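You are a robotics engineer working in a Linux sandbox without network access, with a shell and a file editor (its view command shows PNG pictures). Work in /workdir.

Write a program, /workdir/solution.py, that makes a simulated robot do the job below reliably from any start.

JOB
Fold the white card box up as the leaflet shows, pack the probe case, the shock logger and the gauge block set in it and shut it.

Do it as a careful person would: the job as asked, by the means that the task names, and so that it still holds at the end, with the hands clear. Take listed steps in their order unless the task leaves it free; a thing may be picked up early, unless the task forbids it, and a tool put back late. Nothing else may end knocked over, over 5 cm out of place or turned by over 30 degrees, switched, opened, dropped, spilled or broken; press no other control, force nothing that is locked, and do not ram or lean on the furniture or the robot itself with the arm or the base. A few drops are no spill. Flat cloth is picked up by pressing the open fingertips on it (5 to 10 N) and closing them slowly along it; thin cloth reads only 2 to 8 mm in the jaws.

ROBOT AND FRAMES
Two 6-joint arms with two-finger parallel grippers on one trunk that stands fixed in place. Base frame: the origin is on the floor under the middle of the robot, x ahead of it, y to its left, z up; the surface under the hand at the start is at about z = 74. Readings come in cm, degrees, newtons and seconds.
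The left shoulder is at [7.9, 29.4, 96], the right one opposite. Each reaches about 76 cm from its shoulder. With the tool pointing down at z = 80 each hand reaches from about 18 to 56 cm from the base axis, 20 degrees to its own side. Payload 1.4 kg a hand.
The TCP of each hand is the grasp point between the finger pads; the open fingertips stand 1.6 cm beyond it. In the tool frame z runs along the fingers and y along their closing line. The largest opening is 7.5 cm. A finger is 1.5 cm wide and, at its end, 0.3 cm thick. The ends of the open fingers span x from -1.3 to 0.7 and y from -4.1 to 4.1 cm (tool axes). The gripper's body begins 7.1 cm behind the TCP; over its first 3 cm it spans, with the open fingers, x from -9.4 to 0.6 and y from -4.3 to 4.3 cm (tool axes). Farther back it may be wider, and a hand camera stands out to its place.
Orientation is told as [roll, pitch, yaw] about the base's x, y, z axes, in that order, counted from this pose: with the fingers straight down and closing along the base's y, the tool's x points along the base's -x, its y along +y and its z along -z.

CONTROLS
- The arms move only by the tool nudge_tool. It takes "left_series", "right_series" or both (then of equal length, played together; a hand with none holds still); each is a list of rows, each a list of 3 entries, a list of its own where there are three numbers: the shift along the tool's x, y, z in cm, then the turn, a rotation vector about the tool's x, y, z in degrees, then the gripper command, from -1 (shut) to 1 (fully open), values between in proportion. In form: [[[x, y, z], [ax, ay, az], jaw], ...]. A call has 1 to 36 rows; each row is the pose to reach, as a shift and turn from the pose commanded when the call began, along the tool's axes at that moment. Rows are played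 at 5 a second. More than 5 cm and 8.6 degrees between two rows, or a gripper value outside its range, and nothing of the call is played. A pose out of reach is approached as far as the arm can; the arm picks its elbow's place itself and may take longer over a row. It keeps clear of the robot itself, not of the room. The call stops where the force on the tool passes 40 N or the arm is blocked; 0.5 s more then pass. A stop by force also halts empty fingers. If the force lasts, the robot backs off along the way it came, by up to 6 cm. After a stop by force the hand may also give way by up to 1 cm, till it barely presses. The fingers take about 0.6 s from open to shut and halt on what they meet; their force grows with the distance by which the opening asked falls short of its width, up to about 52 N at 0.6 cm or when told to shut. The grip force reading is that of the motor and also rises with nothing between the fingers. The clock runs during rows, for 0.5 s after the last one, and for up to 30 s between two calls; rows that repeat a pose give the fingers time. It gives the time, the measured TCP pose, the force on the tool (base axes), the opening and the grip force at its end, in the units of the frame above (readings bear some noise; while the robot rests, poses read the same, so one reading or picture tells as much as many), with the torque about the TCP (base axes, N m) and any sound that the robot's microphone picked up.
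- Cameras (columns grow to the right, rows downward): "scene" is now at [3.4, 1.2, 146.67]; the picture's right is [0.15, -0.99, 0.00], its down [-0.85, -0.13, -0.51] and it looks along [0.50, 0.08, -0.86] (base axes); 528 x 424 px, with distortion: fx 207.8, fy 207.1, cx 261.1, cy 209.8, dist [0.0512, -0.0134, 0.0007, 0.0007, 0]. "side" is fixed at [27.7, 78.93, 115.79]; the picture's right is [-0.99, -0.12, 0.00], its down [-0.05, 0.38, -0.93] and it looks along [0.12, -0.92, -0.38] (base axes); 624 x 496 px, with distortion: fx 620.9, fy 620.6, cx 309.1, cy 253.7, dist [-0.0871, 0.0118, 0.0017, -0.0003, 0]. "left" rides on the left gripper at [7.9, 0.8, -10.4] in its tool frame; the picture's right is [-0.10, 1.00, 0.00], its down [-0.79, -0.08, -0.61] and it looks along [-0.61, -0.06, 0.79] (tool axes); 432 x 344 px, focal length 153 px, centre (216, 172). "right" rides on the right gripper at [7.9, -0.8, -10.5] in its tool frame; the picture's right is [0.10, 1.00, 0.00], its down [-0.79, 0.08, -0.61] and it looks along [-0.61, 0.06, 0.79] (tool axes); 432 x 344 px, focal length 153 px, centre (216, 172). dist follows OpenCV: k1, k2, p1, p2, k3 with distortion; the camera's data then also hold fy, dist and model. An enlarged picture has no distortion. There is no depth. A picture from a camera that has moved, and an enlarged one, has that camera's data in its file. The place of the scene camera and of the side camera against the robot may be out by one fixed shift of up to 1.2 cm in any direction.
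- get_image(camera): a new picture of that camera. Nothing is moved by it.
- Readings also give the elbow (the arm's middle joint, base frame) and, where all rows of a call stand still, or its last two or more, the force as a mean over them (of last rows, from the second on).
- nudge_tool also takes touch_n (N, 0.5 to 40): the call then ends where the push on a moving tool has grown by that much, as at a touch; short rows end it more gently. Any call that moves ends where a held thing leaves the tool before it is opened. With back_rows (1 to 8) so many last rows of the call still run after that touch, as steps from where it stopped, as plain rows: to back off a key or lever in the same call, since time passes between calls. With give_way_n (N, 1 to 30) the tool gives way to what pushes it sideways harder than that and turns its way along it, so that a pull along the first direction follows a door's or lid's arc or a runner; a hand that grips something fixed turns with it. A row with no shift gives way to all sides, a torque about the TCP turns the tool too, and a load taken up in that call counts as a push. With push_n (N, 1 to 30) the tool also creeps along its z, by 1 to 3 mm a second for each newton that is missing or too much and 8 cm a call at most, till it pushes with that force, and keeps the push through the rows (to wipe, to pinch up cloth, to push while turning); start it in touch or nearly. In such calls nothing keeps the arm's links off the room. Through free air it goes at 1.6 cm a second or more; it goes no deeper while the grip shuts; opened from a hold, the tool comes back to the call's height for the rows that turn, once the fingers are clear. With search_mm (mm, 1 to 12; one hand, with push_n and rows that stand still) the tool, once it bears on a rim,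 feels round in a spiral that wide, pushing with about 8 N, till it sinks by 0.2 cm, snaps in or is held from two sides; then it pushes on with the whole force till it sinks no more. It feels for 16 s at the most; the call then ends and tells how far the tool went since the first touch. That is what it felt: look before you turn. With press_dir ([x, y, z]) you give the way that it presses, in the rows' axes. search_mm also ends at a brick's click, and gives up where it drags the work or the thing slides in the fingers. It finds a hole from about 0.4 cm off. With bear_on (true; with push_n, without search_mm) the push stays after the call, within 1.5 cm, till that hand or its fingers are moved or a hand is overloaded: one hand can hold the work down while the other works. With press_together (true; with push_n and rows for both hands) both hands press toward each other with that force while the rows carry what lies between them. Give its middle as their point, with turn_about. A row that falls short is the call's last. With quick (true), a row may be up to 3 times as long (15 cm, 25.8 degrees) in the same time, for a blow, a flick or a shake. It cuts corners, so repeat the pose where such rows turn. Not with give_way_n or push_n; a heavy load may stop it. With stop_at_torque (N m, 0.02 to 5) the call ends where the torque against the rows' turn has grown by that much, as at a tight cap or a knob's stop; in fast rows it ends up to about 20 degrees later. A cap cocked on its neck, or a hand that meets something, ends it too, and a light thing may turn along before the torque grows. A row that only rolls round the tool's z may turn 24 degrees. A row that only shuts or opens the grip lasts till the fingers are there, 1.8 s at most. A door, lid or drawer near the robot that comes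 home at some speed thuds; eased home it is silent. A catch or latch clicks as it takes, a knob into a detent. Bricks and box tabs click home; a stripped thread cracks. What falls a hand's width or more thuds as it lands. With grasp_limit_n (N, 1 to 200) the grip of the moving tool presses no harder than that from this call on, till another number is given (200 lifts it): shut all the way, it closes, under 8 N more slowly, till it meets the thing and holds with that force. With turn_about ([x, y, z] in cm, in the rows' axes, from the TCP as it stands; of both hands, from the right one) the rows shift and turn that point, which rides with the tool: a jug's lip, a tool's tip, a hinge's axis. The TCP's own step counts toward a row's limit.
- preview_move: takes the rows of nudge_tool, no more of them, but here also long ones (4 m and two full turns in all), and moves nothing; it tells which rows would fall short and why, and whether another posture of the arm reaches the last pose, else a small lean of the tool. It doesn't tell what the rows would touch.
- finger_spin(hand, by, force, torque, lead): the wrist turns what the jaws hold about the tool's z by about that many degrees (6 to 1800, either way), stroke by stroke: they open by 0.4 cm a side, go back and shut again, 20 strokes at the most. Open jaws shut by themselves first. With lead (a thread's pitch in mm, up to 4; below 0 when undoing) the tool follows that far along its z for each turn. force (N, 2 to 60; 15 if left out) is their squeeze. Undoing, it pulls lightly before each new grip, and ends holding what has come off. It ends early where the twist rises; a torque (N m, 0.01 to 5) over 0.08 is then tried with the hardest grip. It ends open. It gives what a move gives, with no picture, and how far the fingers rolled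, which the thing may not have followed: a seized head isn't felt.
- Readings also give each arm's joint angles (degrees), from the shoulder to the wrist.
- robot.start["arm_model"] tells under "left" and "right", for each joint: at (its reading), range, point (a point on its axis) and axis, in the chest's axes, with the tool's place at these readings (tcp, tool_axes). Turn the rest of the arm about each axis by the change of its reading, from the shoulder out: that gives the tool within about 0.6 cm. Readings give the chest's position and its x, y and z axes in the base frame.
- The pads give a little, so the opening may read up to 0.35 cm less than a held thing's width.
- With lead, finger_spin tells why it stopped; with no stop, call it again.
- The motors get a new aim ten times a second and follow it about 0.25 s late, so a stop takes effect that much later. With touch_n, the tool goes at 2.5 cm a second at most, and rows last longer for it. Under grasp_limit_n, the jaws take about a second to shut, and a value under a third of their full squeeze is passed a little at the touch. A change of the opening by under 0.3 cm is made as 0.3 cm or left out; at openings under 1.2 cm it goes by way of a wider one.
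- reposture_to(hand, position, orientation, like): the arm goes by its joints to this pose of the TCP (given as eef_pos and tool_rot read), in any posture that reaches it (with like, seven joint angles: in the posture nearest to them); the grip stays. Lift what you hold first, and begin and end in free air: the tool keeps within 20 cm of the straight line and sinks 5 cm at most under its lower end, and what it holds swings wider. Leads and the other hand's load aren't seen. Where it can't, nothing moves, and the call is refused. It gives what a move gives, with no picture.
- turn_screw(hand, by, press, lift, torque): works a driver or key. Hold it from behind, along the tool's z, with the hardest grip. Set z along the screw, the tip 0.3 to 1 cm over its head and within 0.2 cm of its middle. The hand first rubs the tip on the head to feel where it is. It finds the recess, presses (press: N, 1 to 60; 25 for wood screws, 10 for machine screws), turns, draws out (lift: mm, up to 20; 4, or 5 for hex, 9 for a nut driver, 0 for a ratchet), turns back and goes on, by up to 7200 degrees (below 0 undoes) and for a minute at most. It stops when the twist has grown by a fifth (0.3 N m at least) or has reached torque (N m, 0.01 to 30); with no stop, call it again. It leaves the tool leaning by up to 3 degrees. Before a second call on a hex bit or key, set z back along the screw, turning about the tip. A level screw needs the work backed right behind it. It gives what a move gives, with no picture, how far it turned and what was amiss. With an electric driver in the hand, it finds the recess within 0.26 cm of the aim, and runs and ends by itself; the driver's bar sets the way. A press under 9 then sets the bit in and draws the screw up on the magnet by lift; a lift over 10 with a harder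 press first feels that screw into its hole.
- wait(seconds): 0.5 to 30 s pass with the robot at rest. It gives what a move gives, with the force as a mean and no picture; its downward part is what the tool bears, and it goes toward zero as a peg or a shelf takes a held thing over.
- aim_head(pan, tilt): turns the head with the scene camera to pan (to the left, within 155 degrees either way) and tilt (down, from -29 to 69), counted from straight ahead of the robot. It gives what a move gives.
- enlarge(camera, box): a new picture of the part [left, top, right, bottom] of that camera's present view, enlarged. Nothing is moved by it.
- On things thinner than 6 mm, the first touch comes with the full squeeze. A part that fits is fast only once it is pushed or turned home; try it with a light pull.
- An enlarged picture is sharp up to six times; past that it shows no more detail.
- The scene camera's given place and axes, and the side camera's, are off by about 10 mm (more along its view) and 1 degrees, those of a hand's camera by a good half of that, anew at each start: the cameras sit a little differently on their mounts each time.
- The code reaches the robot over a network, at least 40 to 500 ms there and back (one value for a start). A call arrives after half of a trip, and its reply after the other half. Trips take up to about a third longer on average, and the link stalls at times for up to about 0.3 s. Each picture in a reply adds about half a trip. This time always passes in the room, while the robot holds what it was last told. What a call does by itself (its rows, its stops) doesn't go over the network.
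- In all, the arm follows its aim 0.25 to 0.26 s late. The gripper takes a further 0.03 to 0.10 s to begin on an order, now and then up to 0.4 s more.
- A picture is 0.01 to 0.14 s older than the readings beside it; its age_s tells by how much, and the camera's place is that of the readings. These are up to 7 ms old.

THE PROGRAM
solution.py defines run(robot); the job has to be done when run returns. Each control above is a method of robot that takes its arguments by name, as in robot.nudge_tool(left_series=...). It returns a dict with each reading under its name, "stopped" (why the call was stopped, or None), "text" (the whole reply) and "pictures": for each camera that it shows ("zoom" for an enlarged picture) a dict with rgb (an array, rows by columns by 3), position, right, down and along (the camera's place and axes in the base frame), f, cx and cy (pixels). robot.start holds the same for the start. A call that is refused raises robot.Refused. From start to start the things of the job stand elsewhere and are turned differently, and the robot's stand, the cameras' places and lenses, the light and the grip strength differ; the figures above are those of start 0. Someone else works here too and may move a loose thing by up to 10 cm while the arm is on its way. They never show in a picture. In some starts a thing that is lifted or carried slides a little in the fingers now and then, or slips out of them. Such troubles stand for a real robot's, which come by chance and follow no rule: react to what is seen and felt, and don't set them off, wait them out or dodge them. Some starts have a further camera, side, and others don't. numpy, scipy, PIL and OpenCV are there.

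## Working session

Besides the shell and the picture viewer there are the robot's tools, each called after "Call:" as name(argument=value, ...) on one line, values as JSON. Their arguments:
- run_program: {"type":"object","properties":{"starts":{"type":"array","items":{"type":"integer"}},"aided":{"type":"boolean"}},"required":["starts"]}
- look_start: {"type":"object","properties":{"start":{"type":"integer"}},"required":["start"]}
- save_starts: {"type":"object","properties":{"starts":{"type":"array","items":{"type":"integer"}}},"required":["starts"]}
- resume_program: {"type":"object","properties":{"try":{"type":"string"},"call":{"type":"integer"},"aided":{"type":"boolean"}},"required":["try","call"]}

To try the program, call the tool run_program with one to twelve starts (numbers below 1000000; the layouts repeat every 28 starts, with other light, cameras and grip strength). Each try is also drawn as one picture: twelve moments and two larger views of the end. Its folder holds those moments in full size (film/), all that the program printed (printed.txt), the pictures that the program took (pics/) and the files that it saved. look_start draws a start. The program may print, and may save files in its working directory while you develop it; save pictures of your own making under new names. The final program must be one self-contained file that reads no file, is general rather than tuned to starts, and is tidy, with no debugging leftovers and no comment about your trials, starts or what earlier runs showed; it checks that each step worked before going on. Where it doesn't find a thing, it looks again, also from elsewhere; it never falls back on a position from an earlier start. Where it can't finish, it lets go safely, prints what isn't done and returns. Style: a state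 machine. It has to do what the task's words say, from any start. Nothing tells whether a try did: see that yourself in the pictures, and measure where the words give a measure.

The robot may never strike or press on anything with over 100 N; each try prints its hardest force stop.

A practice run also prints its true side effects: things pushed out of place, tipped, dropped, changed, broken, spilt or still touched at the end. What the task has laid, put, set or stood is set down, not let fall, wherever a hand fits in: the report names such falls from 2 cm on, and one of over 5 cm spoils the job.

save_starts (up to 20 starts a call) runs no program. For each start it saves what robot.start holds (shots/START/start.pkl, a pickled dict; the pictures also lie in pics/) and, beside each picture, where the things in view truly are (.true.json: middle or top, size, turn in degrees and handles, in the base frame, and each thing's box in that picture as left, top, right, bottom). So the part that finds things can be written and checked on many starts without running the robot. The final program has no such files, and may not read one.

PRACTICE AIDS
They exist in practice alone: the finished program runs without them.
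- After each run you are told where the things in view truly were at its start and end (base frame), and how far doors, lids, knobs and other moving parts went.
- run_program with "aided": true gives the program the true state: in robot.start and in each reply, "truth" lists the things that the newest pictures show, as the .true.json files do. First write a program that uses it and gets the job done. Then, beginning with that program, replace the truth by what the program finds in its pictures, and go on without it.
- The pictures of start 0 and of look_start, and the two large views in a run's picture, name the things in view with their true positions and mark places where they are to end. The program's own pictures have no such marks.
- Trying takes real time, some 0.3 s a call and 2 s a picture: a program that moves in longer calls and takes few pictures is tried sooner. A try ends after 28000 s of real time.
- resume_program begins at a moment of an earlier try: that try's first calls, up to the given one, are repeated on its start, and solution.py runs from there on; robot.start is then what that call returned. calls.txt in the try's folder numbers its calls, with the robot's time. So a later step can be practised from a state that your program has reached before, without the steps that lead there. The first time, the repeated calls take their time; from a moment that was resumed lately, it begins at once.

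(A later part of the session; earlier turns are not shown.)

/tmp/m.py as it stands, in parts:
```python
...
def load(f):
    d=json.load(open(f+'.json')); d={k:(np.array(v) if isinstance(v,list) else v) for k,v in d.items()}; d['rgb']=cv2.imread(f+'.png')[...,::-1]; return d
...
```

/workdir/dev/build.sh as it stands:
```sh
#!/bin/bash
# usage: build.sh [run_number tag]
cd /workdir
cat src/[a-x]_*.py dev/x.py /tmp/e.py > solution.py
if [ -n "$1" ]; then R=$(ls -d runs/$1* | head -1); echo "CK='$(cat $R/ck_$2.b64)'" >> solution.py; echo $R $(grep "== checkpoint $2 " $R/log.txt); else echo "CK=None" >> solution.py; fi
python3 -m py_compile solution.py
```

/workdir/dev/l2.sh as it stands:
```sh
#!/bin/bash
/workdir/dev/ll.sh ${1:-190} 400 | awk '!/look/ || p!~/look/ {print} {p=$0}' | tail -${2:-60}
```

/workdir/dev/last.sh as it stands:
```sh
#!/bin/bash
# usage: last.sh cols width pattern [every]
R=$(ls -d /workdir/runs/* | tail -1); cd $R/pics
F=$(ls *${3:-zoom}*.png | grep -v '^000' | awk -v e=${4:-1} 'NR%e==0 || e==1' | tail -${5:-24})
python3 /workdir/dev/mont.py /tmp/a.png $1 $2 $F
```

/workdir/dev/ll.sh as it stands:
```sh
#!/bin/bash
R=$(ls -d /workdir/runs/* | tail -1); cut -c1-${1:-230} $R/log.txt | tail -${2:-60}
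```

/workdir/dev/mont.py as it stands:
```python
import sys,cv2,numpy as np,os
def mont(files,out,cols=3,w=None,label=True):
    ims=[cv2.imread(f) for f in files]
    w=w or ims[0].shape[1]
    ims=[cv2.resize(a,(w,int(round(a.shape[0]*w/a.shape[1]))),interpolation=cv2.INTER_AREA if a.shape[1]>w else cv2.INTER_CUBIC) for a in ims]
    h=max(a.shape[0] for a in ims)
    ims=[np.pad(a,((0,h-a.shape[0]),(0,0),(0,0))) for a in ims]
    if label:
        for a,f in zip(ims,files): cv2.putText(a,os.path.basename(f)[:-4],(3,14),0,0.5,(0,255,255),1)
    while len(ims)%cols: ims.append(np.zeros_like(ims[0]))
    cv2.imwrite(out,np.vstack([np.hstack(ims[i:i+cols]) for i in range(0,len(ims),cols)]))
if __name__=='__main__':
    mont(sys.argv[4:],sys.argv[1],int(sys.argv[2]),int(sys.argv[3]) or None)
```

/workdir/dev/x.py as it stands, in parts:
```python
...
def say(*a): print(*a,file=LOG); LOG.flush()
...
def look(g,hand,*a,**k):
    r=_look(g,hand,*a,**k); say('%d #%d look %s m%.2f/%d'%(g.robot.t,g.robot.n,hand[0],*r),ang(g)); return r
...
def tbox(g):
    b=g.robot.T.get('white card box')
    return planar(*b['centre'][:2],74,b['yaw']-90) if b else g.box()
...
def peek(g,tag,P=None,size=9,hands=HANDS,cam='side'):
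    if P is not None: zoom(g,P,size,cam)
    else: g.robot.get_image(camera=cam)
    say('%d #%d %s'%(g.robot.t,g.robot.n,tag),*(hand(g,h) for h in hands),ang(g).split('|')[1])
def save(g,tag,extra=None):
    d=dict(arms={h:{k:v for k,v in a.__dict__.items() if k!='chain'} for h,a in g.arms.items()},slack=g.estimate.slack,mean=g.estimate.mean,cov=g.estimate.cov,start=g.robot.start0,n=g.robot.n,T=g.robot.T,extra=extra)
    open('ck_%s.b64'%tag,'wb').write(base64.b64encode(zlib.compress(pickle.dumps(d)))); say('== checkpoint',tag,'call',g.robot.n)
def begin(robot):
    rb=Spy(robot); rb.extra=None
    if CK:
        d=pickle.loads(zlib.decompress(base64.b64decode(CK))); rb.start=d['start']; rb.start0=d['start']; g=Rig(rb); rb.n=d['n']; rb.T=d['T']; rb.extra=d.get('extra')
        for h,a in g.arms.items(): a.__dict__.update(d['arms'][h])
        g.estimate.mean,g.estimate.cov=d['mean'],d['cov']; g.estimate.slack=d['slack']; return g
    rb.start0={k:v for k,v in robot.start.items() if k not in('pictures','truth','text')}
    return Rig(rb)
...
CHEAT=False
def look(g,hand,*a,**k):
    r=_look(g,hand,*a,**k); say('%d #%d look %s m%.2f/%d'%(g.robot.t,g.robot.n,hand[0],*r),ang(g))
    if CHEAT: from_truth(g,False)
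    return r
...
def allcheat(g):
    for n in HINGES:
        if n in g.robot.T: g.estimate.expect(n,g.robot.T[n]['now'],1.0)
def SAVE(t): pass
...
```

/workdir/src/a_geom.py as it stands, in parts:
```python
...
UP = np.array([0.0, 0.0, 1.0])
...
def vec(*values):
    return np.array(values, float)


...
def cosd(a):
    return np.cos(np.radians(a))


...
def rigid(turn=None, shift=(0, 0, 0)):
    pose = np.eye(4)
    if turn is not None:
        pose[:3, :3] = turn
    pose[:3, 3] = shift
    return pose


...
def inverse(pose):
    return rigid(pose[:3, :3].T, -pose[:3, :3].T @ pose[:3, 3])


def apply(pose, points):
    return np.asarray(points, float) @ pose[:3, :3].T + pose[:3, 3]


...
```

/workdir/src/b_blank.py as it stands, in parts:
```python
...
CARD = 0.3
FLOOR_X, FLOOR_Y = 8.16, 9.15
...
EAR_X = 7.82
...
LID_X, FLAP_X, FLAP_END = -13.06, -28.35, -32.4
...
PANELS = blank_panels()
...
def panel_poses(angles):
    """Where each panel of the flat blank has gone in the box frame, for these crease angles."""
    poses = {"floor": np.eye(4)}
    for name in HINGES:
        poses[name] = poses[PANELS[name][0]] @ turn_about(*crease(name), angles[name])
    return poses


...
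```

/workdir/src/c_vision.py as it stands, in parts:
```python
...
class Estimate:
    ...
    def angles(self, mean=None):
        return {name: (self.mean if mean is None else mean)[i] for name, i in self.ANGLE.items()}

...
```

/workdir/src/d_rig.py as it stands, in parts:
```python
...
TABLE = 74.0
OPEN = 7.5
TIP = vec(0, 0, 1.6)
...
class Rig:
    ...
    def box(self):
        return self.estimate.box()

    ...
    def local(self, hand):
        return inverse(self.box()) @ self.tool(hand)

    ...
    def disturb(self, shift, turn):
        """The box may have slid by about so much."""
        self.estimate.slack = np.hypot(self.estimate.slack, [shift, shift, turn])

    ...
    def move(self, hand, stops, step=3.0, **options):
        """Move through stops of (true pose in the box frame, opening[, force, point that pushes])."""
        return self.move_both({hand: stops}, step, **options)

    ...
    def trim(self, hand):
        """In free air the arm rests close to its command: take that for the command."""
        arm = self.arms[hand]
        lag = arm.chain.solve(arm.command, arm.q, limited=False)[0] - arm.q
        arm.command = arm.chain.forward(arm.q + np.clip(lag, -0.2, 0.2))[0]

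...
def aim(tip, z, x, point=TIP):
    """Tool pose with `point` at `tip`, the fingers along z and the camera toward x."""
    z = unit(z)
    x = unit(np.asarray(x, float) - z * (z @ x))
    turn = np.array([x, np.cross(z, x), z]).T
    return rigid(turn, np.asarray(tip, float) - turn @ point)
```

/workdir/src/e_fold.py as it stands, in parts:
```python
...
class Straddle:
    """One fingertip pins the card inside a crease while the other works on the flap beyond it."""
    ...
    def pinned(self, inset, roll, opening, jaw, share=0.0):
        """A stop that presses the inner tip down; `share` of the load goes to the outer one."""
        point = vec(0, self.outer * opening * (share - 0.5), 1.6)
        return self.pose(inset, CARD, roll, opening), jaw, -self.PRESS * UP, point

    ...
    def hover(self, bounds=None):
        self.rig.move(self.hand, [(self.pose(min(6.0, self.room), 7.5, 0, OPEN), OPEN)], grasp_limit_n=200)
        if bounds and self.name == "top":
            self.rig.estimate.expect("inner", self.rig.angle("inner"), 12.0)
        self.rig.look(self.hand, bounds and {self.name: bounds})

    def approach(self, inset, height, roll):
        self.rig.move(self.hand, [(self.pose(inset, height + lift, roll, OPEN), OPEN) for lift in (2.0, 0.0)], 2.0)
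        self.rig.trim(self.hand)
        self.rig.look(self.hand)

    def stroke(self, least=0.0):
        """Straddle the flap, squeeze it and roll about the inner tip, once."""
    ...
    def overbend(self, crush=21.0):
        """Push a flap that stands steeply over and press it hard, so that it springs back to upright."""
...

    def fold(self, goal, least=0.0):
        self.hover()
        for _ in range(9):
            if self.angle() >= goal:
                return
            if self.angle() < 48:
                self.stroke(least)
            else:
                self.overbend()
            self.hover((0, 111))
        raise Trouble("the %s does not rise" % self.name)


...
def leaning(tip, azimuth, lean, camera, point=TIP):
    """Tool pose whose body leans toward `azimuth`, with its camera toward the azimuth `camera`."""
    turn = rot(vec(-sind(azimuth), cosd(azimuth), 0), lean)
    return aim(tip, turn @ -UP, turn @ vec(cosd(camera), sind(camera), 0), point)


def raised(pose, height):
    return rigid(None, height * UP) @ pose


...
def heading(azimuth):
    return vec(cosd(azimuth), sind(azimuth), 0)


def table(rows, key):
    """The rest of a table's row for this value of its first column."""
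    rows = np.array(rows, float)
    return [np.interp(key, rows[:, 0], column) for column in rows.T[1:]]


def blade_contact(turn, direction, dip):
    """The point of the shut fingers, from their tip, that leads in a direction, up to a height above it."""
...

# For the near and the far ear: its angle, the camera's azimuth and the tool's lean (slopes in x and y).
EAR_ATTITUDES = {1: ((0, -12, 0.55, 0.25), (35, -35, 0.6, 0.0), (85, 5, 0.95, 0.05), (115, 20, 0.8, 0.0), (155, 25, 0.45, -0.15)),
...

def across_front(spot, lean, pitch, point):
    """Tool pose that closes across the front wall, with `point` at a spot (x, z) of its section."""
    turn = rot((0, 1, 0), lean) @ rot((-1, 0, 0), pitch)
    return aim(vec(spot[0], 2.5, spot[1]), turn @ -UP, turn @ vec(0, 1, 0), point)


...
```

View /tmp/a.png

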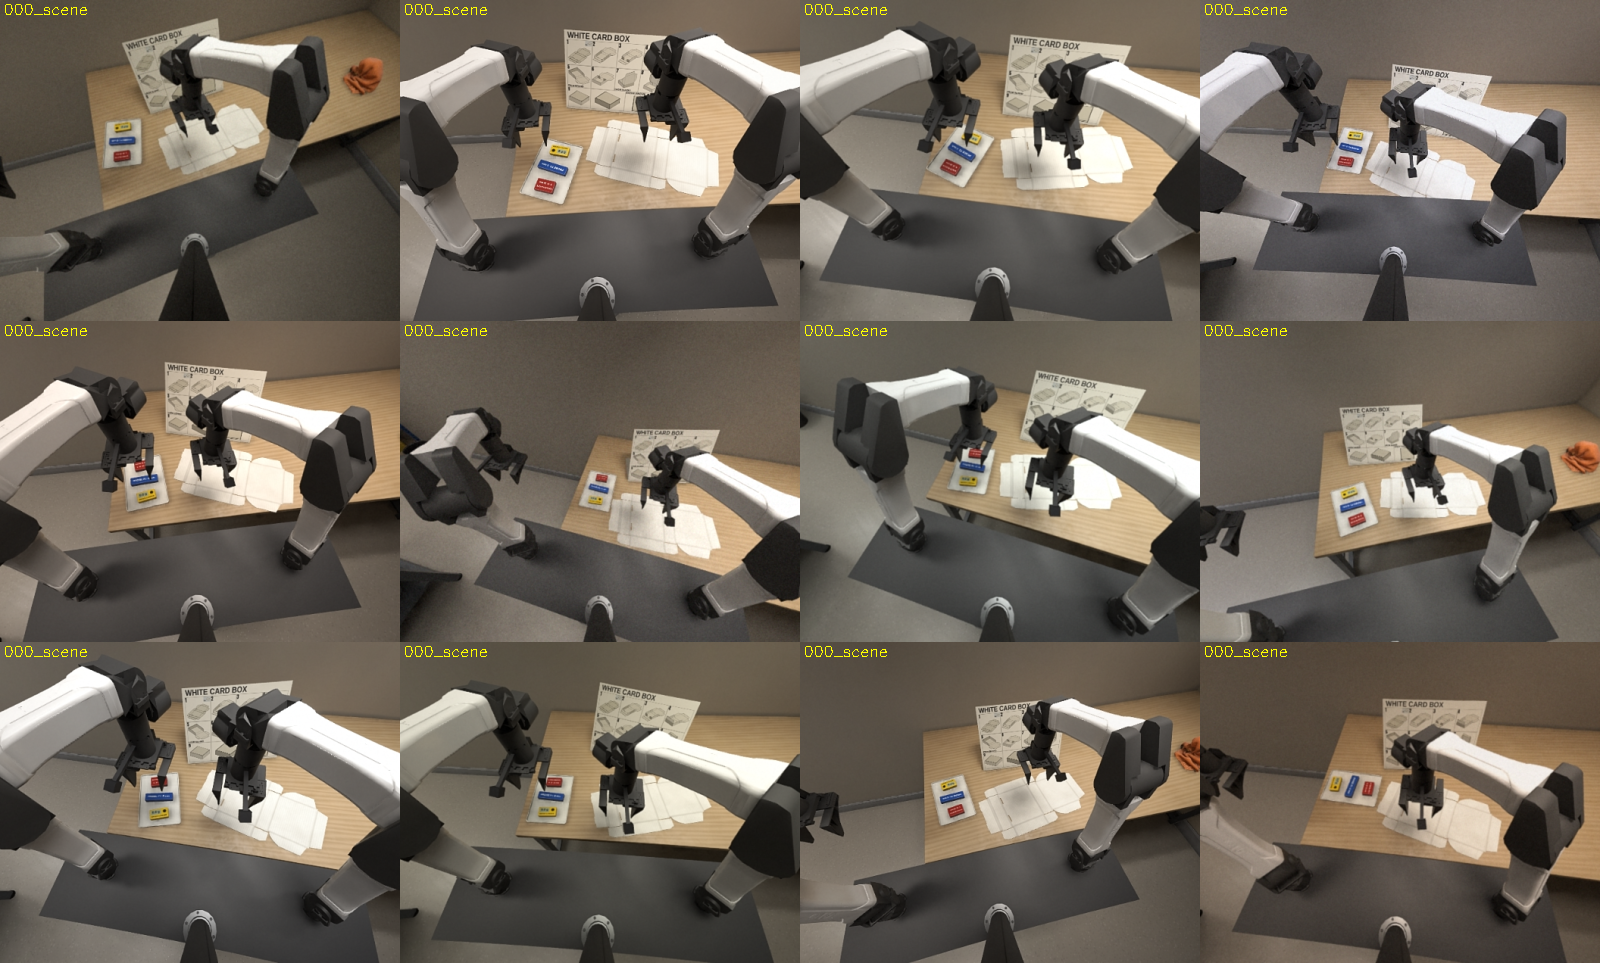

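```bash
cd /workdir; python3 - <<'E'
import json,glob,numpy as np
for n in range(28):
    T={}
    for f in glob.glob('shots/%d/pics/*.true.json'%n):
        d=json.load(open(f)); d=d if isinstance(d,list) else d.get('things',d)
        for t in d: T[t['name']]=t
    b=T['white card box']; tr=T.get('goods tray'); p=T.get('probe case')
    others=[k for k in T if not k.startswith('white card box') and k not in('goods tray','probe case','shock logger','gauge block set')]
    s='%2d box %5.1f %5.1f y%4.0f |'%(n,*b['centre'][:2],(b['yaw']-90)%360)
    if tr: s+=' tray %5.1f %5.1f y%4.0f|'%(*tr['centre'][:2],tr['yaw']%180)
    elif p: s+=' prob %5.1f %5.1f y%4.0f|'%(*p['centre'][:2],p['yaw']%180)
    for k in others: t=T[k]; s+=' %s %s y%.0f'%(k[:10],(t.get('centre') or t.get('top') or [0,0])[:2],t.get('yaw',0))
    s+=' side' if glob.glob('shots/%d/pics/*side*'%n) else ''
    print(s)
E
```

```text
 0 box  39.1 -13.5 y  90 | tray  40.9  23.1 y  92| side
 1 box  37.6 -16.6 y  95 | prob  47.9  18.3 y  76| side
 2 box  42.7 -17.7 y  73 | tray  36.5  15.1 y  72| side
 3 box  41.3 -16.2 y 101 | tray  37.7  18.4 y  70| side
 4 box  32.8  -4.0 y  69 | tray  41.6  24.8 y  82| side
 5 box  44.9 -15.8 y  68 | tray  44.0  16.9 y  97| side
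 6 box  34.4 -15.3 y  94 | prob  45.5  13.0 y  88| side
 7 box  46.7  -5.0 y 105 | tray  43.4  26.8 y  97| side
 8 box  50.6 -22.5 y  79 | prob  48.4   9.7 y  98| side
 9 box  41.5 -11.7 y  73 | tray  36.8  23.8 y 104| side
10 box  41.6 -13.3 y 103 | tray  42.3  24.2 y  90| side
11 box  36.8 -19.6 y 100 | prob  46.9  12.1 y  95| side
12 box  39.9  -6.8 y  75 | prob  47.3  26.3 y 174| side
13 box  40.3 -15.3 y 101 | tray  37.5  17.8 y  85| side
14 box  38.5 -20.0 y 105 | prob  46.0  12.6 y  82| side
15 box  42.9 -13.9 y  79 | tray  54.1  21.4 y  87| side
16 box  32.5 -22.8 y  96 | tray  31.3  12.7 y  86| side
17 box  43.5 -19.4 y  79 | tray  40.0  10.8 y  99| side
18 box  41.5 -14.2 y 120 | prob  47.4  23.0 y  80| side
19 box  34.5 -22.2 y 108 | tray  36.3  11.8 y  97| side
20 box  40.9 -15.5 y 100 | tray  40.7  18.8 y  94| side
21 box  37.4 -18.6 y  59 | tray  34.2  13.3 y  99| side
22 box  38.8 -15.6 y  58 | tray  39.3  13.1 y  99| side
23 box  46.5 -13.2 y  60 | prob  46.3  16.3 y 106| side
24 box  35.8 -12.7 y  66 | tray  34.5  20.5 y 103| side
25 box  43.3  -5.2 y  71 | tray  39.4  27.9 y  65| side
26 box  48.6  -9.6 y 103 | tray  45.9  22.5 y   5| side
27 box  37.6 -15.8 y  52 | prob  49.1  17.9 y 179| side
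```

```bash
cd /workdir; python3 - <<'E'
s=open('/workdir/src/e_fold.py').read()
i=s.index('# For the near and the far ear'); j=s.index('def across_front')
s=s[:i]+'''# For each ear: its angle, the camera's azimuth and the tool's lean (slopes in x and y).
EAR_ATTITUDES = {
    "front ear+": ((0, -12, 0.55, 0.25), (35, -35, 0.6, 0.0), (85, 5, 0.95, 0.05), (115, 20, 0.8, 0.0),
                   (155, 25, 0.45, -0.15)),
    "front ear-": ((0, 18, 0.85, 0.0), (40, 45, 0.8, 0.35), (90, 0, 0.95, 0.1), (115, -20, 0.85, 0.2),
                   (155, -25, 0.55, 0.35)),
    "back ear+": ((0, 15, -0.05, 0.25), (45, 45, -0.2, 0.2), (90, 88, -0.3, 0.0), (120, 80, -0.3, -0.12),
                  (155, 70, -0.25, -0.15)),
    "back ear-": ((0, 170, -0.3, -0.2), (45, 135, -0.4, 0.05), (90, 90, -0.3, 0.2), (120, 60, -0.2, 0.25),
                  (155, 30, -0.1, 0.28)),
}


def fold_ear(rig, hand, name, final=150.0, dwell=10):
    """Sweep an ear of a standing side inward with the tip of the shut fingers, and let it set well past square."""
    end, side = np.sign(PANELS[name][1][0]), 1 if name.endswith("+") else -1

    def pose(angle, clearance=0.0):
        ear = panel_poses({**rig.estimate.angles(), name: angle})[name]
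        camera, *lean = table(EAR_ATTITUDES[name], angle)
        attitude = aim(np.zeros(3), -vec(*lean, 1), heading(camera))
        spot = apply(ear, vec(end * (EAR_X + 4.5), side * (FLOOR_Y + 1.15), -clearance))
        return rigid(None, spot - blade_contact(attitude[:3, :3], ear[:3, 2], 1.2) * (1, 1, 0)) @ attitude

    first = rig.angle(name)
    rig.move(hand, [(raised(pose(first, 1.2), 6), 0), (raised(pose(first, 1.2), 4), 0)], grasp_limit_n=200)
    rig.trim(hand)
    rig.look(hand)
    sweep = [(pose(angle), 0) for angle in np.arange(final, first, -12)[::-1]]
    rig.move(hand, [(pose(first, 1.2), 0)] + sweep[:4], 1.2)
    DBG(None, name)
    rig.move(hand, sweep[4:] + [(pose(final, -0.4), 0)], 1.2)
    rig.robot.wait(seconds=dwell)
    DBG(None, name)
    rig.move(hand, [(pose(angle), 0) for angle in (125, 105, 90, 78)] + [(raised(pose(75), 7), 0)], 1.5)
    rig.disturb(0.3, 1)
    rig.look(hand, {name: (-15, 111)})


'''+s[j:]
s=s.replace('''def across_front(spot, lean, pitch, point):''','''def across_front(spot, lean, pitch, point, along=2.5):''').replace("vec(spot[0], 2.5, spot[1])","vec(spot[0], along, spot[1])")
s=s.replace('''    def fold(self, goal, least=0.0):
        self.hover()
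        for _ in range(9):
            if self.angle() >= goal:
                return
            if self.angle() < 48:
                self.stroke(least)
            else:
                self.overbend()
            self.hover((0, 111))''','''    def curl(self, final, dwell):
        """Fold a flap that stands steeply far over toward the pinning finger, and let it set there."""
        rig, hand = self.rig, self.hand
        first = self.angle()
        inset = min(4.2, OPEN - self.width * max(cosd(first), 0) - 1.2)
        self.approach(inset, 0.8 + self.width, 0)
        rig.move(hand, [(self.pose(inset, CARD, 0, OPEN), OPEN), self.pinned(inset, 0, OPEN, OPEN),
                        self.pinned(inset, 20, OPEN, OPEN)], 0.8, grasp_limit_n=200)
        inset, stops = self.inset(), []
        for angle in np.linspace(first, final, 10):
            roll = np.interp(angle, (55, 90, 125), (20, 35, 45))
            opening = min(OPEN, inset * cosd(roll) + self.width * cosd(angle - roll) + CARD / 2)
            stops.append(self.pinned(inset, roll, opening, opening))
        rig.move(hand, stops + stops[-1:], 1.0)
        DBG(self, 'curled')
        rig.robot.wait(seconds=dwell)
        rig.move(hand, stops[::-2] + [self.pinned(inset, 15, OPEN, OPEN), (self.pose(inset, 0.9, 5, OPEN), OPEN),
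                                      (self.pose(inset, 6.0, 0, OPEN), OPEN)], 2.0)
        rig.disturb(0.5, 1.5)

    def fold(self, goal, least=0.0):
        self.hover()
        for _ in range(9):
            if self.angle() >= goal:
                return
            self.stroke(least)
            self.hover((0, 111))''')
s+='''

def grip_front(rig, hand, along):
    """Take the finished front wall between the fingers."""
    above, low = (across_front((7.8, height), 0, 25, TIP, along) for height in (7.0, 2.0))
    rig.move(hand, [(raised(above, 3), 4.5), (above, 4.5)], grasp_limit_n=200)
    rig.trim(hand)
    rig.look(hand)
    rig.move(hand, [(low, 4.5)] * 2 + [(low, 0)] * 3 + [(low, 0, -6 * UP)], 1.5)
    rig.disturb(0.4, 2)


def let_go(rig, hand, opening=4.5, height=8):
    pose = rig.local(hand)
    rig.move(hand, [(pose, opening)] * 3 + [(raised(pose, height), opening)], 2.0, grasp_limit_n=200)
'''
open('/workdir/src/e_fold.py','w').write(s)
E
cat >> dev/x.py <<'E'
def park(g,h):
    L=g.local(h); g.move(h,[(raised(L,max(0,12-L[2,3])),None)])
    g.move(h,[(inverse(g.box())@aim([26,30 if h=='left' else -30,95],-UP,[-1,0,0]),OPEN)])
E
cat > /tmp/e.py <<'E'
def run(robot):
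    global DBG,CHEAT,SAVE
    g=begin(robot); rb=g.robot; CHEAT=True; allcheat(g); SAVE=lambda t,x=None: save(g,t,x)
    DBG=lambda s,t: peek(g,t,vec(-6,0,3),14,['right'])
    grip_front(g,'left',0)
    save(g,'gripped')
    fold_ear(g,'right','back ear+',153,10)
    fold_ear(g,'right','back ear-',155,10)
    let_go(g,'left'); park(g,'left')
    save(g,'backears')
    DBG=lambda s,t: peek(g,t,vec(-20,0,3),16,['right'])
    for name,along,width,cam,final in (('wing+',-22,4.07,[-1,0,0],148),('wing-',-22,4.07,[-1,0,0],148),('flap',3,4.05,[0,1,0],168)):
        s=Straddle(g,'right',name,along,width,cam)
        s.fold(50)
        save(g,name+'up')
        s.curl(final,10); s.hover((30,130))
        save(g,name)
E
dev/build.sh 070 pressed
```

```text
runs/070_start0 == checkpoint pressed call 351
```

Call:
resume_program(try="070_start0", call=351, aided=true)

```text
start 0: the program ran to its end; ended at 976 s after 144 calls; force stops 2, the hardest at 47 N; side effects: none; picture: runs/071_start0/film.png
truly, at the start (base frame, cm): white card box middle [39.1, -13.5, 74.1], turned 180.0 degrees; probe case middle [40.9, 23.1, 75.4], turned -91.0 degrees; white card box inside top [39.1, -13.7, 74.3], turned 180.0 degrees; shock logger middle [33.2, 22.9, 75.4], turned -84.0 degrees; gauge block set middle [48.6, 23.4, 75.3], turned -86.0 degrees; white card box right front ear middle [27.6, -2.6, 74.1], turned to -0.0 degrees (shut 90.0, open 0.0); white card box right side middle [27.5, -13.4, 74.1], turned to 0.0 degrees (shut 90.0, open 0.0); white card box front wall middle [39.2, -2.9, 74.1], turned to -0.0 degrees (shut 90.0, open 0.0); white card box wall top middle [39.2, -0.1, 74.1], turned to -0.0 degrees (shut 90.0, open 0.0); goods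 tray middle [40.9, 23.1, 74.5], turned -88.0 degrees; white card box inner wall middle [39.2, 2.7, 74.1], turned to 0.0 degrees (shut 90.0, open 0.0); white card box right back ear middle [27.4, -24.0, 74.1], turned to 0.0 degrees (shut 90.0, open 0.0); white card box back wall middle [39.0, -24.1, 74.1], turned to -0.0 degrees (shut 90.0, open 0.0); white card box left front ear middle [50.8, -2.8, 74.1], turned to -0.0 degrees (shut 90.0, open 0.0); white card box left side middle [50.7, -13.6, 74.1], turned to 0.0 degrees (shut 90.0, open 0.0); white card box right lid wing middle [28.3, -34.4, 74.1], turned to 0.0 degrees (shut 90.0, open 0.0)
truly, at the end (base frame, cm): white card box middle [39.7, -10.5, 74.2], turned -175.0 degrees; probe case middle [40.9, 23.1, 75.4], turned -91.0 degrees; white card box inside top [39.7, -10.6, 74.3], turned -175.0 degrees; shock logger middle [33.2, 22.9, 75.4], turned -84.0 degrees; gauge block set middle [48.6, 23.4, 75.3], turned -86.0 degrees; white card box lid flap middle [42.3, -38.4, 76.1], turned to 97.7 degrees (shut 90.0, open 0.0); white card box right lid wing middle [32.3, -32.3, 75.9], turned to 67.9 degrees (shut 90.0, open 0.0); white card box lid middle [41.6, -31.1, 74.1], turned to 0.0 degrees (shut 90.0, open 0.0); white card box left lid wing middle [50.7, -30.6, 76.0], turned to 77.6 degrees (shut 90.0, open 0.0); white card box back wall middle [40.7, -21.1, 74.2], turned to -0.0 degrees (shut 90.0, open 0.0); white card box right back ear middle [34.0, -19.1, 76.6], turned to 85.3 degrees (shut 90.0, open 0.0); white card box left back ear middle [46.8, -17.7, 76.6], turned to 88.8 degrees (shut 90.0, open 0.0); goods tray middle [40.9, 23.1, 74.5], turned -88.0 degrees; white card box right side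 middle [30.5, -11.3, 76.6], turned to 88.9 degrees (shut 90.0, open 0.0); white card box left side middle [48.8, -9.6, 76.6], turned to 88.9 degrees (shut 90.0, open 0.0); white card box inner wall middle [39.0, -3.0, 76.7], turned to 94.4 degrees (shut 90.0, open 0.0)
truly, parts that move: white card box right front ear turns from 90 (shut) to 0 (open) degrees: -0 at the start, -0 to 89.6 on the way, 89.6 at the end; white card box right side turns from 90 (shut) to 0 (open) degrees: 0 at the start, 0 to 89 on the way, 88.9 at the end; white card box front wall turns from 90 (shut) to 0 (open) degrees: -0 at the start, -0 to 90.5 on the way, 89.4 at the end; white card box wall top turns from 90 (shut) to 0 (open) degrees: -0 at the start, -0 to 85.6 on the way, 84.7 at the end; white card box inner wall turns from 90 (shut) to 0 (open) degrees: 0 at the start, 0 to 108.6 on the way, 94.4 at the end; white card box right back ear turns from 90 (shut) to 0 (open) degrees: 0 at the start, -7.4 to 145 on the way, 85.3 at the end; white card box back wall turns from 90 (shut) to 0 (open) degrees: -0 at the start, -1.7 to 2.8 on the way, -0 at the end; white card box left front ear turns from 90 (shut) to 0 (open) degrees: -0 at the start, -0 to -0 on the way, -0 at the end
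```

```bash
cd /workdir; dev/l2.sh 210 70 | sed -E 's/ (F|T|I|s[+-]|fe[+-])=[0-9]+\??(\([0-9]+\))?//g'; dev/last.sh 4 400 zoom 1 16
```

```text
622 #353 look l m0.48/97 box 39.5 -13.1 y91 t0 (+0.1 -0.2 +0)| be+=-7 be-=-11
== checkpoint gripped call 354
630 #356 look r m0.45/71 box 39.5 -13.0 y91 t0 (+0.1 -0.3 +0)| be+=-7 be-=-11
634 #359 back ear+ r tips [-12.    8.1   1.1] [-12.    8.1   1.1] w0.0 g38 F[1 2 0]  be+=22(-7) be-=-11
650 #362 back ear+ r tips [-4.5  6.5  0.9] [-4.5  6.5  0.9] w0.0 g37 F[ 0 -2 -1]  be+=145(-7) be-=-11
654 #364 look r m0.44/91 box 39.5 -13.0 y91 t0 (+0.1 -0.3 +0)| be+=86 be-=-11
664 #368 back ear- r tips [-11.4  -8.2   0.9] [-11.4  -8.2   0.9] w0.0 g37 F[-1 -2 -1]  be+=86 be-=25(-11)
682 #371 back ear- r tips [-3.9 -6.6  0.9] [-3.9 -6.6  0.9] w0.0 g37 F[-1  3  0]  be+=86 be-=151(-11)
687 #373 look r m0.59/79 box 39.5 -13.0 y92 t0 (+0.3 +0.4 +1)| be+=86 be-=90
== checkpoint backears call 376
698 #378 look r m0.86/95 box 39.5 -13.0 y92 t0 (+0.3 +0.4 +1)| be+=86 be-=90
710 #383 held r tips [-21.9   9.7   2.4] [-21.8   5.2   0.3] w5.0 g0 F[ 1 -3 17]  be+=86 w+=6(0) be-=90
715 #386 look r m0.88/98 box 39.2 -13.1 y91 t0 (+0.4 +0.6 +0)| be+=86 w+=6(2) be-=90
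728 #391 held r tips [-21.7   9.7   3.1] [-21.7   6.3   0.4] w4.3 g0 F[ 0 -2 16]  be+=86 w+=27(6) be-=90
733 #394 look r m0.87/95 box 39.1 -13.1 y91 t0 (+0.4 +0.7 +0)| be+=86 w+=27(12) be-=90
746 #399 held r tips [-21.4  11.1   2.9] [-21.5   8.3   0.6] w3.7 g0 F[ 2 -2 17]  be+=86 w+=59(27) be-=90
749 #401 pinched r tips [-21.5  10.8   3. ] [-21.5   8.6   1. ] w3.0 g21 F[ 2 -1 20]  be+=86 w+=65(27) be-=90
754 #404 look r m0.94/111 box 39.5 -12.7 y93 t0 (+0.3 +0.7 +0)| be+=86 w+=32 be-=90
767 #409 held r tips [-21.3   7.9   1.1] [-21.3   7.3   0.6] w0.7 g0 F[ 1 -6 18]  be+=86 w+=128(32) be-=90
772 #412 look r m0.87/91 box 40.5 -12.6 y94 t0 (+0.2 +0.6 +0)| be+=86 w+=68 be-=90
== checkpoint wing+up call 412
774 #414 look r m0.81/81 box 40.5 -12.6 y94 t0 (+0.2 +0.6 +0)| be+=86 w+=68 be-=90
   >> stopped in row 8 (right hand): the force on the tool passed its limit at 40 N (the readings are from after the stop); the commanded pose is now the measured one
782 #417 curled r tips [-21.5   8.9   4.1] [-21.5   5.7   1.3] w4.3 g0 F[-1 -1  0]  be+=86 w+=68 be-=90
   >> stopped in row 7 (right hand): the force on the tool passed its limit at 47 N (the readings are from after the stop); the commanded pose is now the measured one
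798 #421 look r m0.77/80 box 39.4 -12.8 y95 t0 (+0.3 +0.6 +1)| be+=86 w+=68 be-=89
== checkpoint wing+ call 421
801 #423 look r m0.95/111 box 39.4 -12.8 y95 t0 (+0.4 +0.6 +1)| be+=86 w+=68 be-=89
814 #428 held r tips [-21.4  -7.8   0.2] [-21.3 -12.1   2.3] w4.8 g2 F[ 1  1 21]  be+=86 w+=68 be-=89 w-=37(1)
818 #431 look r m0.94/103 box 39.7 -12.8 y95 t0 (+0.5 +0.6 +1)| be+=86 w+=68 be-=89 w-=16(2)
   >> stopped in row 9 (right hand): the arm was blocked; the commanded pose is now the measured one
832 #436 held r tips [-21.5  -9.8   1.3] [-21.4 -12.1   3.4] w3.0 g0 F[ 0 -2 -2]  be+=86 w+=68 be-=89 w-=31(16)
837 #439 look r m0.93/101 box 39.5 -12.7 y95 t0 (+0.7 +0.5 +1)| be+=86 w+=68 be-=89 w-=31
850 #444 held r tips [-21.2  -6.7   0.4] [-21.2  -9.2   2.4] w3.2 g0 F[ 0  3 17]  be+=86 w+=68 be-=89 w-=117(31)
   >> stopped in row 7 (right hand): the arm was blocked; the commanded pose is now the measured one
853 #446 pinched r tips [-21.5  -9.1   1.8] [-21.5  -9.2   2. ] w0.2 g32 F[-1 -4 12]  be+=86 w+=68 be-=89 w-=131(31)
858 #449 look r m0.89/90 box 39.9 -12.8 y96 t0 (+0.7 +0.7 +1)| be+=86 w+=68 be-=89 w-=72
== checkpoint wing-up call 449
860 #451 look r m0.89/93 box 39.9 -12.8 y96 t0 (+0.6 +0.6 +0)| be+=86 w+=68 be-=89 w-=72
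   >> stopped in row 12 (right hand): the arm was blocked; the commanded pose is now the measured one
870 #454 curled r tips [-21.3  -8.5   2.5] [-21.2  -9.8   4.3] w2.2 g2 F[ 1 -1 -1]  be+=86 w+=68 be-=89 w-=96(72)
887 #458 look r m0.93/94 box 39.7 -12.7 y94 t0 (+0.7 +0.6 +1)| be+=86 w+=68 be-=89 w-=78
== checkpoint wing- call 458
891 #460 look r m0.60/94 box 39.7 -12.7 y94 t0 (+0.6 +0.5 +1)| be+=86 w+=68 be-=89 w-=78
904 #465 held r tips [-27.8   3.9   0.3] [-31.    3.8   2.1] w3.7 g13 F[-2 -1 15]  fl=33(1) be+=86 w+=68 be-=89 w-=78
909 #468 look r m0.61/92 box 40.1 -12.0 y95 t0 (+0.6 +0.3 +0)| fl=12(19) be+=86 w+=68 be-=89 w-=78
922 #473 held r tips [-27.2   2.3   0.4] [-30.5   2.3   3.1] w4.3 g3 F[-1 -2 15]  fl=54(12) be+=85 w+=68 be-=89 w-=78
927 #476 look r m0.65/108 box 40.0 -11.2 y95 t0 (+0.6 +0.4 +0)| fl=31 be+=85 w+=68 be-=89 w-=78
941 #481 held r tips [-26.4   2.5   0.4] [-27.6   2.5   1.3] w1.5 g2 F[ 1  1 13]  fl=126(31) be+=85 w+=68 be-=89 w-=78
943 #483 pinched r tips [-27.2   2.5   0.5] [-27.4   2.5   0.6] w0.2 g32 F[ 1  1 16]  fl=128(31) be+=85 w+=68 be-=89 w-=78
949 #486 look r m0.61/108 box 39.7 -10.4 y96 t0 (+0.5 +0.4 +0)| fl=73 be+=85 w+=68 be-=89 w-=78
== checkpoint flapup call 486
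951 #488 look r m0.72/106 box 39.7 -10.4 y96 t0 (+0.5 +0.4 +0)| fl=73 be+=85 w+=68 be-=89 w-=78
959 #491 curled r tips [-24.2   2.1   0.4] [-24.9   2.1   1. ] w0.9 g0 F[-3  1 16]  fl=163(73) be+=85 w+=68 be-=89 w-=78
975 #495 look r m0.60/122 box 39.7 -10.5 y95 t0 (+0.3 +0.6 +1)| fl=98 be+=85 w+=68 be-=89 w-=78
== checkpoint flap call 495
```

```bash
cd /workdir; R=runs/071_start0/pics; ls $R/*zoom.png | tail -19 | tr '\n' ' '; python3 dev/mont.py /tmp/a.png 4 400 $(ls $R/*zoom.png | tail -19 | sed -n '2p;4p;5p;9p;10p;12p;14p;15p;16p;17p;18p;19p')
```

```text
runs/071_start0/pics/417_zoom.png runs/071_start0/pics/423_zoom.png runs/071_start0/pics/427_zoom.png runs/071_start0/pics/439_zoom.png runs/071_start0/pics/448_zoom.png runs/071_start0/pics/456_zoom.png runs/071_start0/pics/458_zoom.png runs/071_start0/pics/467_zoom.png runs/071_start0/pics/475_zoom.png runs/071_start0/pics/487_zoom.png runs/071_start0/pics/495_zoom.png runs/071_start0/pics/504_zoom.png runs/071_start0/pics/506_zoom.png runs/071_start0/pics/514_zoom.png runs/071_start0/pics/526_zoom.png runs/071_start0/pics/534_zoom.png runs/071_start0/pics/542_zoom.png runs/071_start0/pics/544_zoom.png runs/071_start0/pics/553_zoom.png 
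```

View /tmp/a.png

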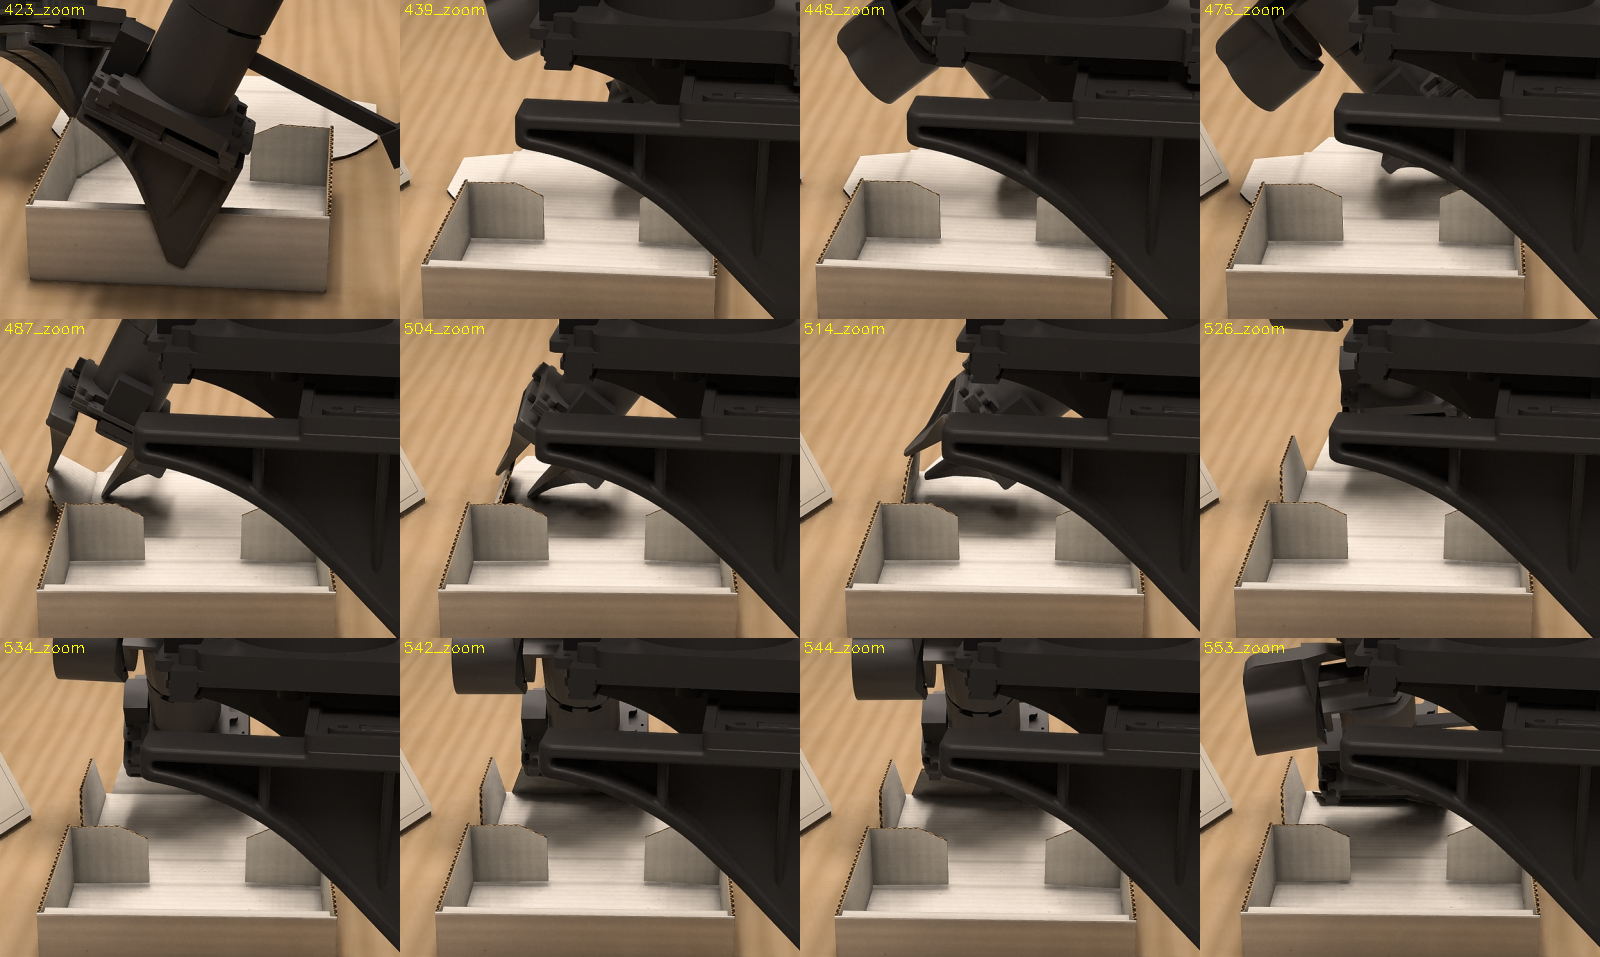

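```bash
cd /workdir
cat > src/f_lid.py <<'E'


# ---------------------------------------------------------------- the lid

def on_lid(rig, back, lid, radius, off=0.0):
    """A spot on the middle line of the lid's outer face, and the way that a push there goes."""
    pose = panel_poses({**rig.estimate.angles(), "back": back, "lid": lid})["lid"]
    return apply(pose, vec(LID_X - radius, 0, -off)), pose[:3, 2]


def lift_lid(rig, hand):
    """Take the standing flap and lift the lid by it, far enough to get a finger under it afterwards."""
    def holding(back, lid, clear=0.0):
        flap = panel_poses({**rig.estimate.angles(), "back": back, "lid": lid})["flap"]
        return aim(apply(flap, vec(FLAP_X - 1.8 - clear, 3.0, CARD / 2)), flap[:3, 0], vec(0, 1, 0))

    rig.move(hand, [(holding(0, 0, 7), 4), (holding(0, 0, 4), 4)], grasp_limit_n=200)
    rig.trim(hand)
    rig.look(hand)
    rig.move(hand, [(holding(0, 0), 4)] * 2 + [(holding(0, 0), 0)] * 3, 1.5, grasp_limit_n=20)
    rig.move(hand, [(holding(back, lid), 0, UP) for back, lid in ((8, 5), (18, 6), (28, 6), (38, 6))], 1.5)
    DBG(None, 'lifted')
    rig.move(hand, [(holding(28, 4), 0), (holding(18, 0), 0)], 1.5)
    rig.move(hand, [(holding(18, 0), 4)] * 3 + [(holding(18, 0, 6), 4)], 2.0, grasp_limit_n=200)
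    rig.disturb(0.3, 1)
    rig.look(hand, {"back": (0, 45)})


def behind(spot, lean):
    return leaning(spot, 180, lean, 90)


def raise_back(rig, hand):
    """Push the lid up from behind until the back wall stands against its ears."""
    first = rig.angle("back")
    start = on_lid(rig, first, 0, 13)[0] * (1, 0, 0) + 1.5 * UP
    rig.move(hand, [(behind(start + vec(-4, 0, 14), 20), 0), (behind(start + vec(-7, 0, 6), 55), 0)])
    rig.trim(hand)
    rig.look(hand)
    rig.move(hand, [(behind(start + vec(-5, 0, 1), 55), 0), (behind(start, 55), 0)], 1.5)
    DBG(None, 'under')
    for back in np.linspace(first + 10, 92, 6):
        spot, way = on_lid(rig, back, 6, 13, 0.3)
        rig.move(hand, [(behind(spot, 55), 0, way)], 1.5)
        DBG(None, 'B%d' % back)
    rig.move(hand, [(behind(on_lid(rig, 92, 18, 13, 0.3)[0], 55), 0, way)], 1.5)
    rig.robot.wait(seconds=8)
    DBG(None, 'B up')
    rig.move(hand, [(behind(on_lid(rig, back, 0, 13, 0.3)[0], 55), 0) for back in (80, 65, 50, 38)], 2.0)


def shut_lid(rig, hand, holder):
    rig.move(holder, [(across_front(spot, 45, 20, TIP, 0), 0) for spot in ((12, 9), (11, 3.5))])
    rig.trim(holder)
    rig.look(holder)
    rig.move(holder, [(across_front((8.6, 3.0), 45, 20, TIP, 0), 0)], 1.0)
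    for back, lid, lean, force in ((55, 0, 55, 1), (70, 4, 55, 1), (90, 10, 52, 1), (90, 30, 48, 1), (90, 45, 42, 1), (90, 55, 38, 1), (90, 65, 35, 1.5), (90, 72, 32, 2),
                                   (90, 78, 30, 2), (90, 84, 28, 3), (90, 90, 25, 4), (90, 90, 25, 8)):
        spot, way = on_lid(rig, back, lid, 12, 0.3)
        rig.move(hand, [(behind(spot, lean), 0, force * way)], 1.0)
        DBG(None, 'L%d' % lid)
    SAVE('down')
    rig.robot.wait(seconds=10)
    rig.move(hand, [(behind(spot + lift * UP, lean), 0) for lift in (0, 2, 10)], 1.0)
    DBG(None, 'free')


# ---------------------------------------------------------------- the goods

def pack(rig, hand, centre, azimuth, width, place):
    """Carry one thing from the tray to a place (x, y) on the box's floor."""
    take = inverse(rig.box()) @ leaning(vec(centre[0], centre[1], TABLE + 0.9), azimuth, 20, azimuth)
    put = leaning(vec(place[0], place[1], CARD + 0.55), 0, 20, 0)
    rig.move(hand, [(raised(take, 11), width + 2.4), (raised(take, 4), width + 2.4)], grasp_limit_n=200)
    rig.trim(hand)
    rig.move(hand, [(take, width + 2.4)] * 2 + [(take, 0)] * 3, 1.5, grasp_limit_n=30)
    DBG(None, 'taken')
    rig.move(hand, [(raised(take, 9), 0), (raised(put, 9), 0), (raised(put, 6), 0)], 2.5, carrying=True)
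    rig.trim(hand)
    rig.look(hand)
    DBG(None, 'over')
    rig.move(hand, [(put, 0), (put, 0, -2 * UP)], 1.0, carrying=True)
    rig.move(hand, [(put, width + 0.7)] * 3 + [(raised(put, 9), width + 0.7)], 1.5, grasp_limit_n=200)
    DBG(None, 'put')
E
cat > /tmp/e.py <<'E'
def run(robot):
    global DBG,CHEAT,SAVE
    g=begin(robot); rb=g.robot; CHEAT=True; allcheat(g); SAVE=lambda t,x=None: save(g,t,x)
    DBG=lambda s,t: peek(g,t,vec(-10,0,7),20,['right'])
    grip_front(g,'left',0)
    lift_lid(g,'right')
    save(g,'lidlift')
    raise_back(g,'right')
    save(g,'backup')
    let_go(g,'left')
    DBG=lambda s,t: peek(g,t,None,20,['left'])
    for name,w,place in (('gauge block set',4.6,(0.5,-5.1)),('shock logger',4.2,(0.5,5.2)),('probe case',3.4,(-0.4,0.15))):
        t=rb.T[name]; az=t['yaw']%180
        pack(g,'left',t['centre'],az,w,place)
        say(name,apply(inverse(tbox(g)),rb.T[name]['centre']),rb.T[name]['yaw'])
    save(g,'packed')
    DBG=lambda s,t: peek(g,t,vec(0,0,7),16,['right'])
    shut_lid(g,'right','left')
    rb.wait(seconds=10); DBG(0,'later')
E
dev/build.sh 071 flap
```

```text
runs/071_start0 == checkpoint flap call 495
```

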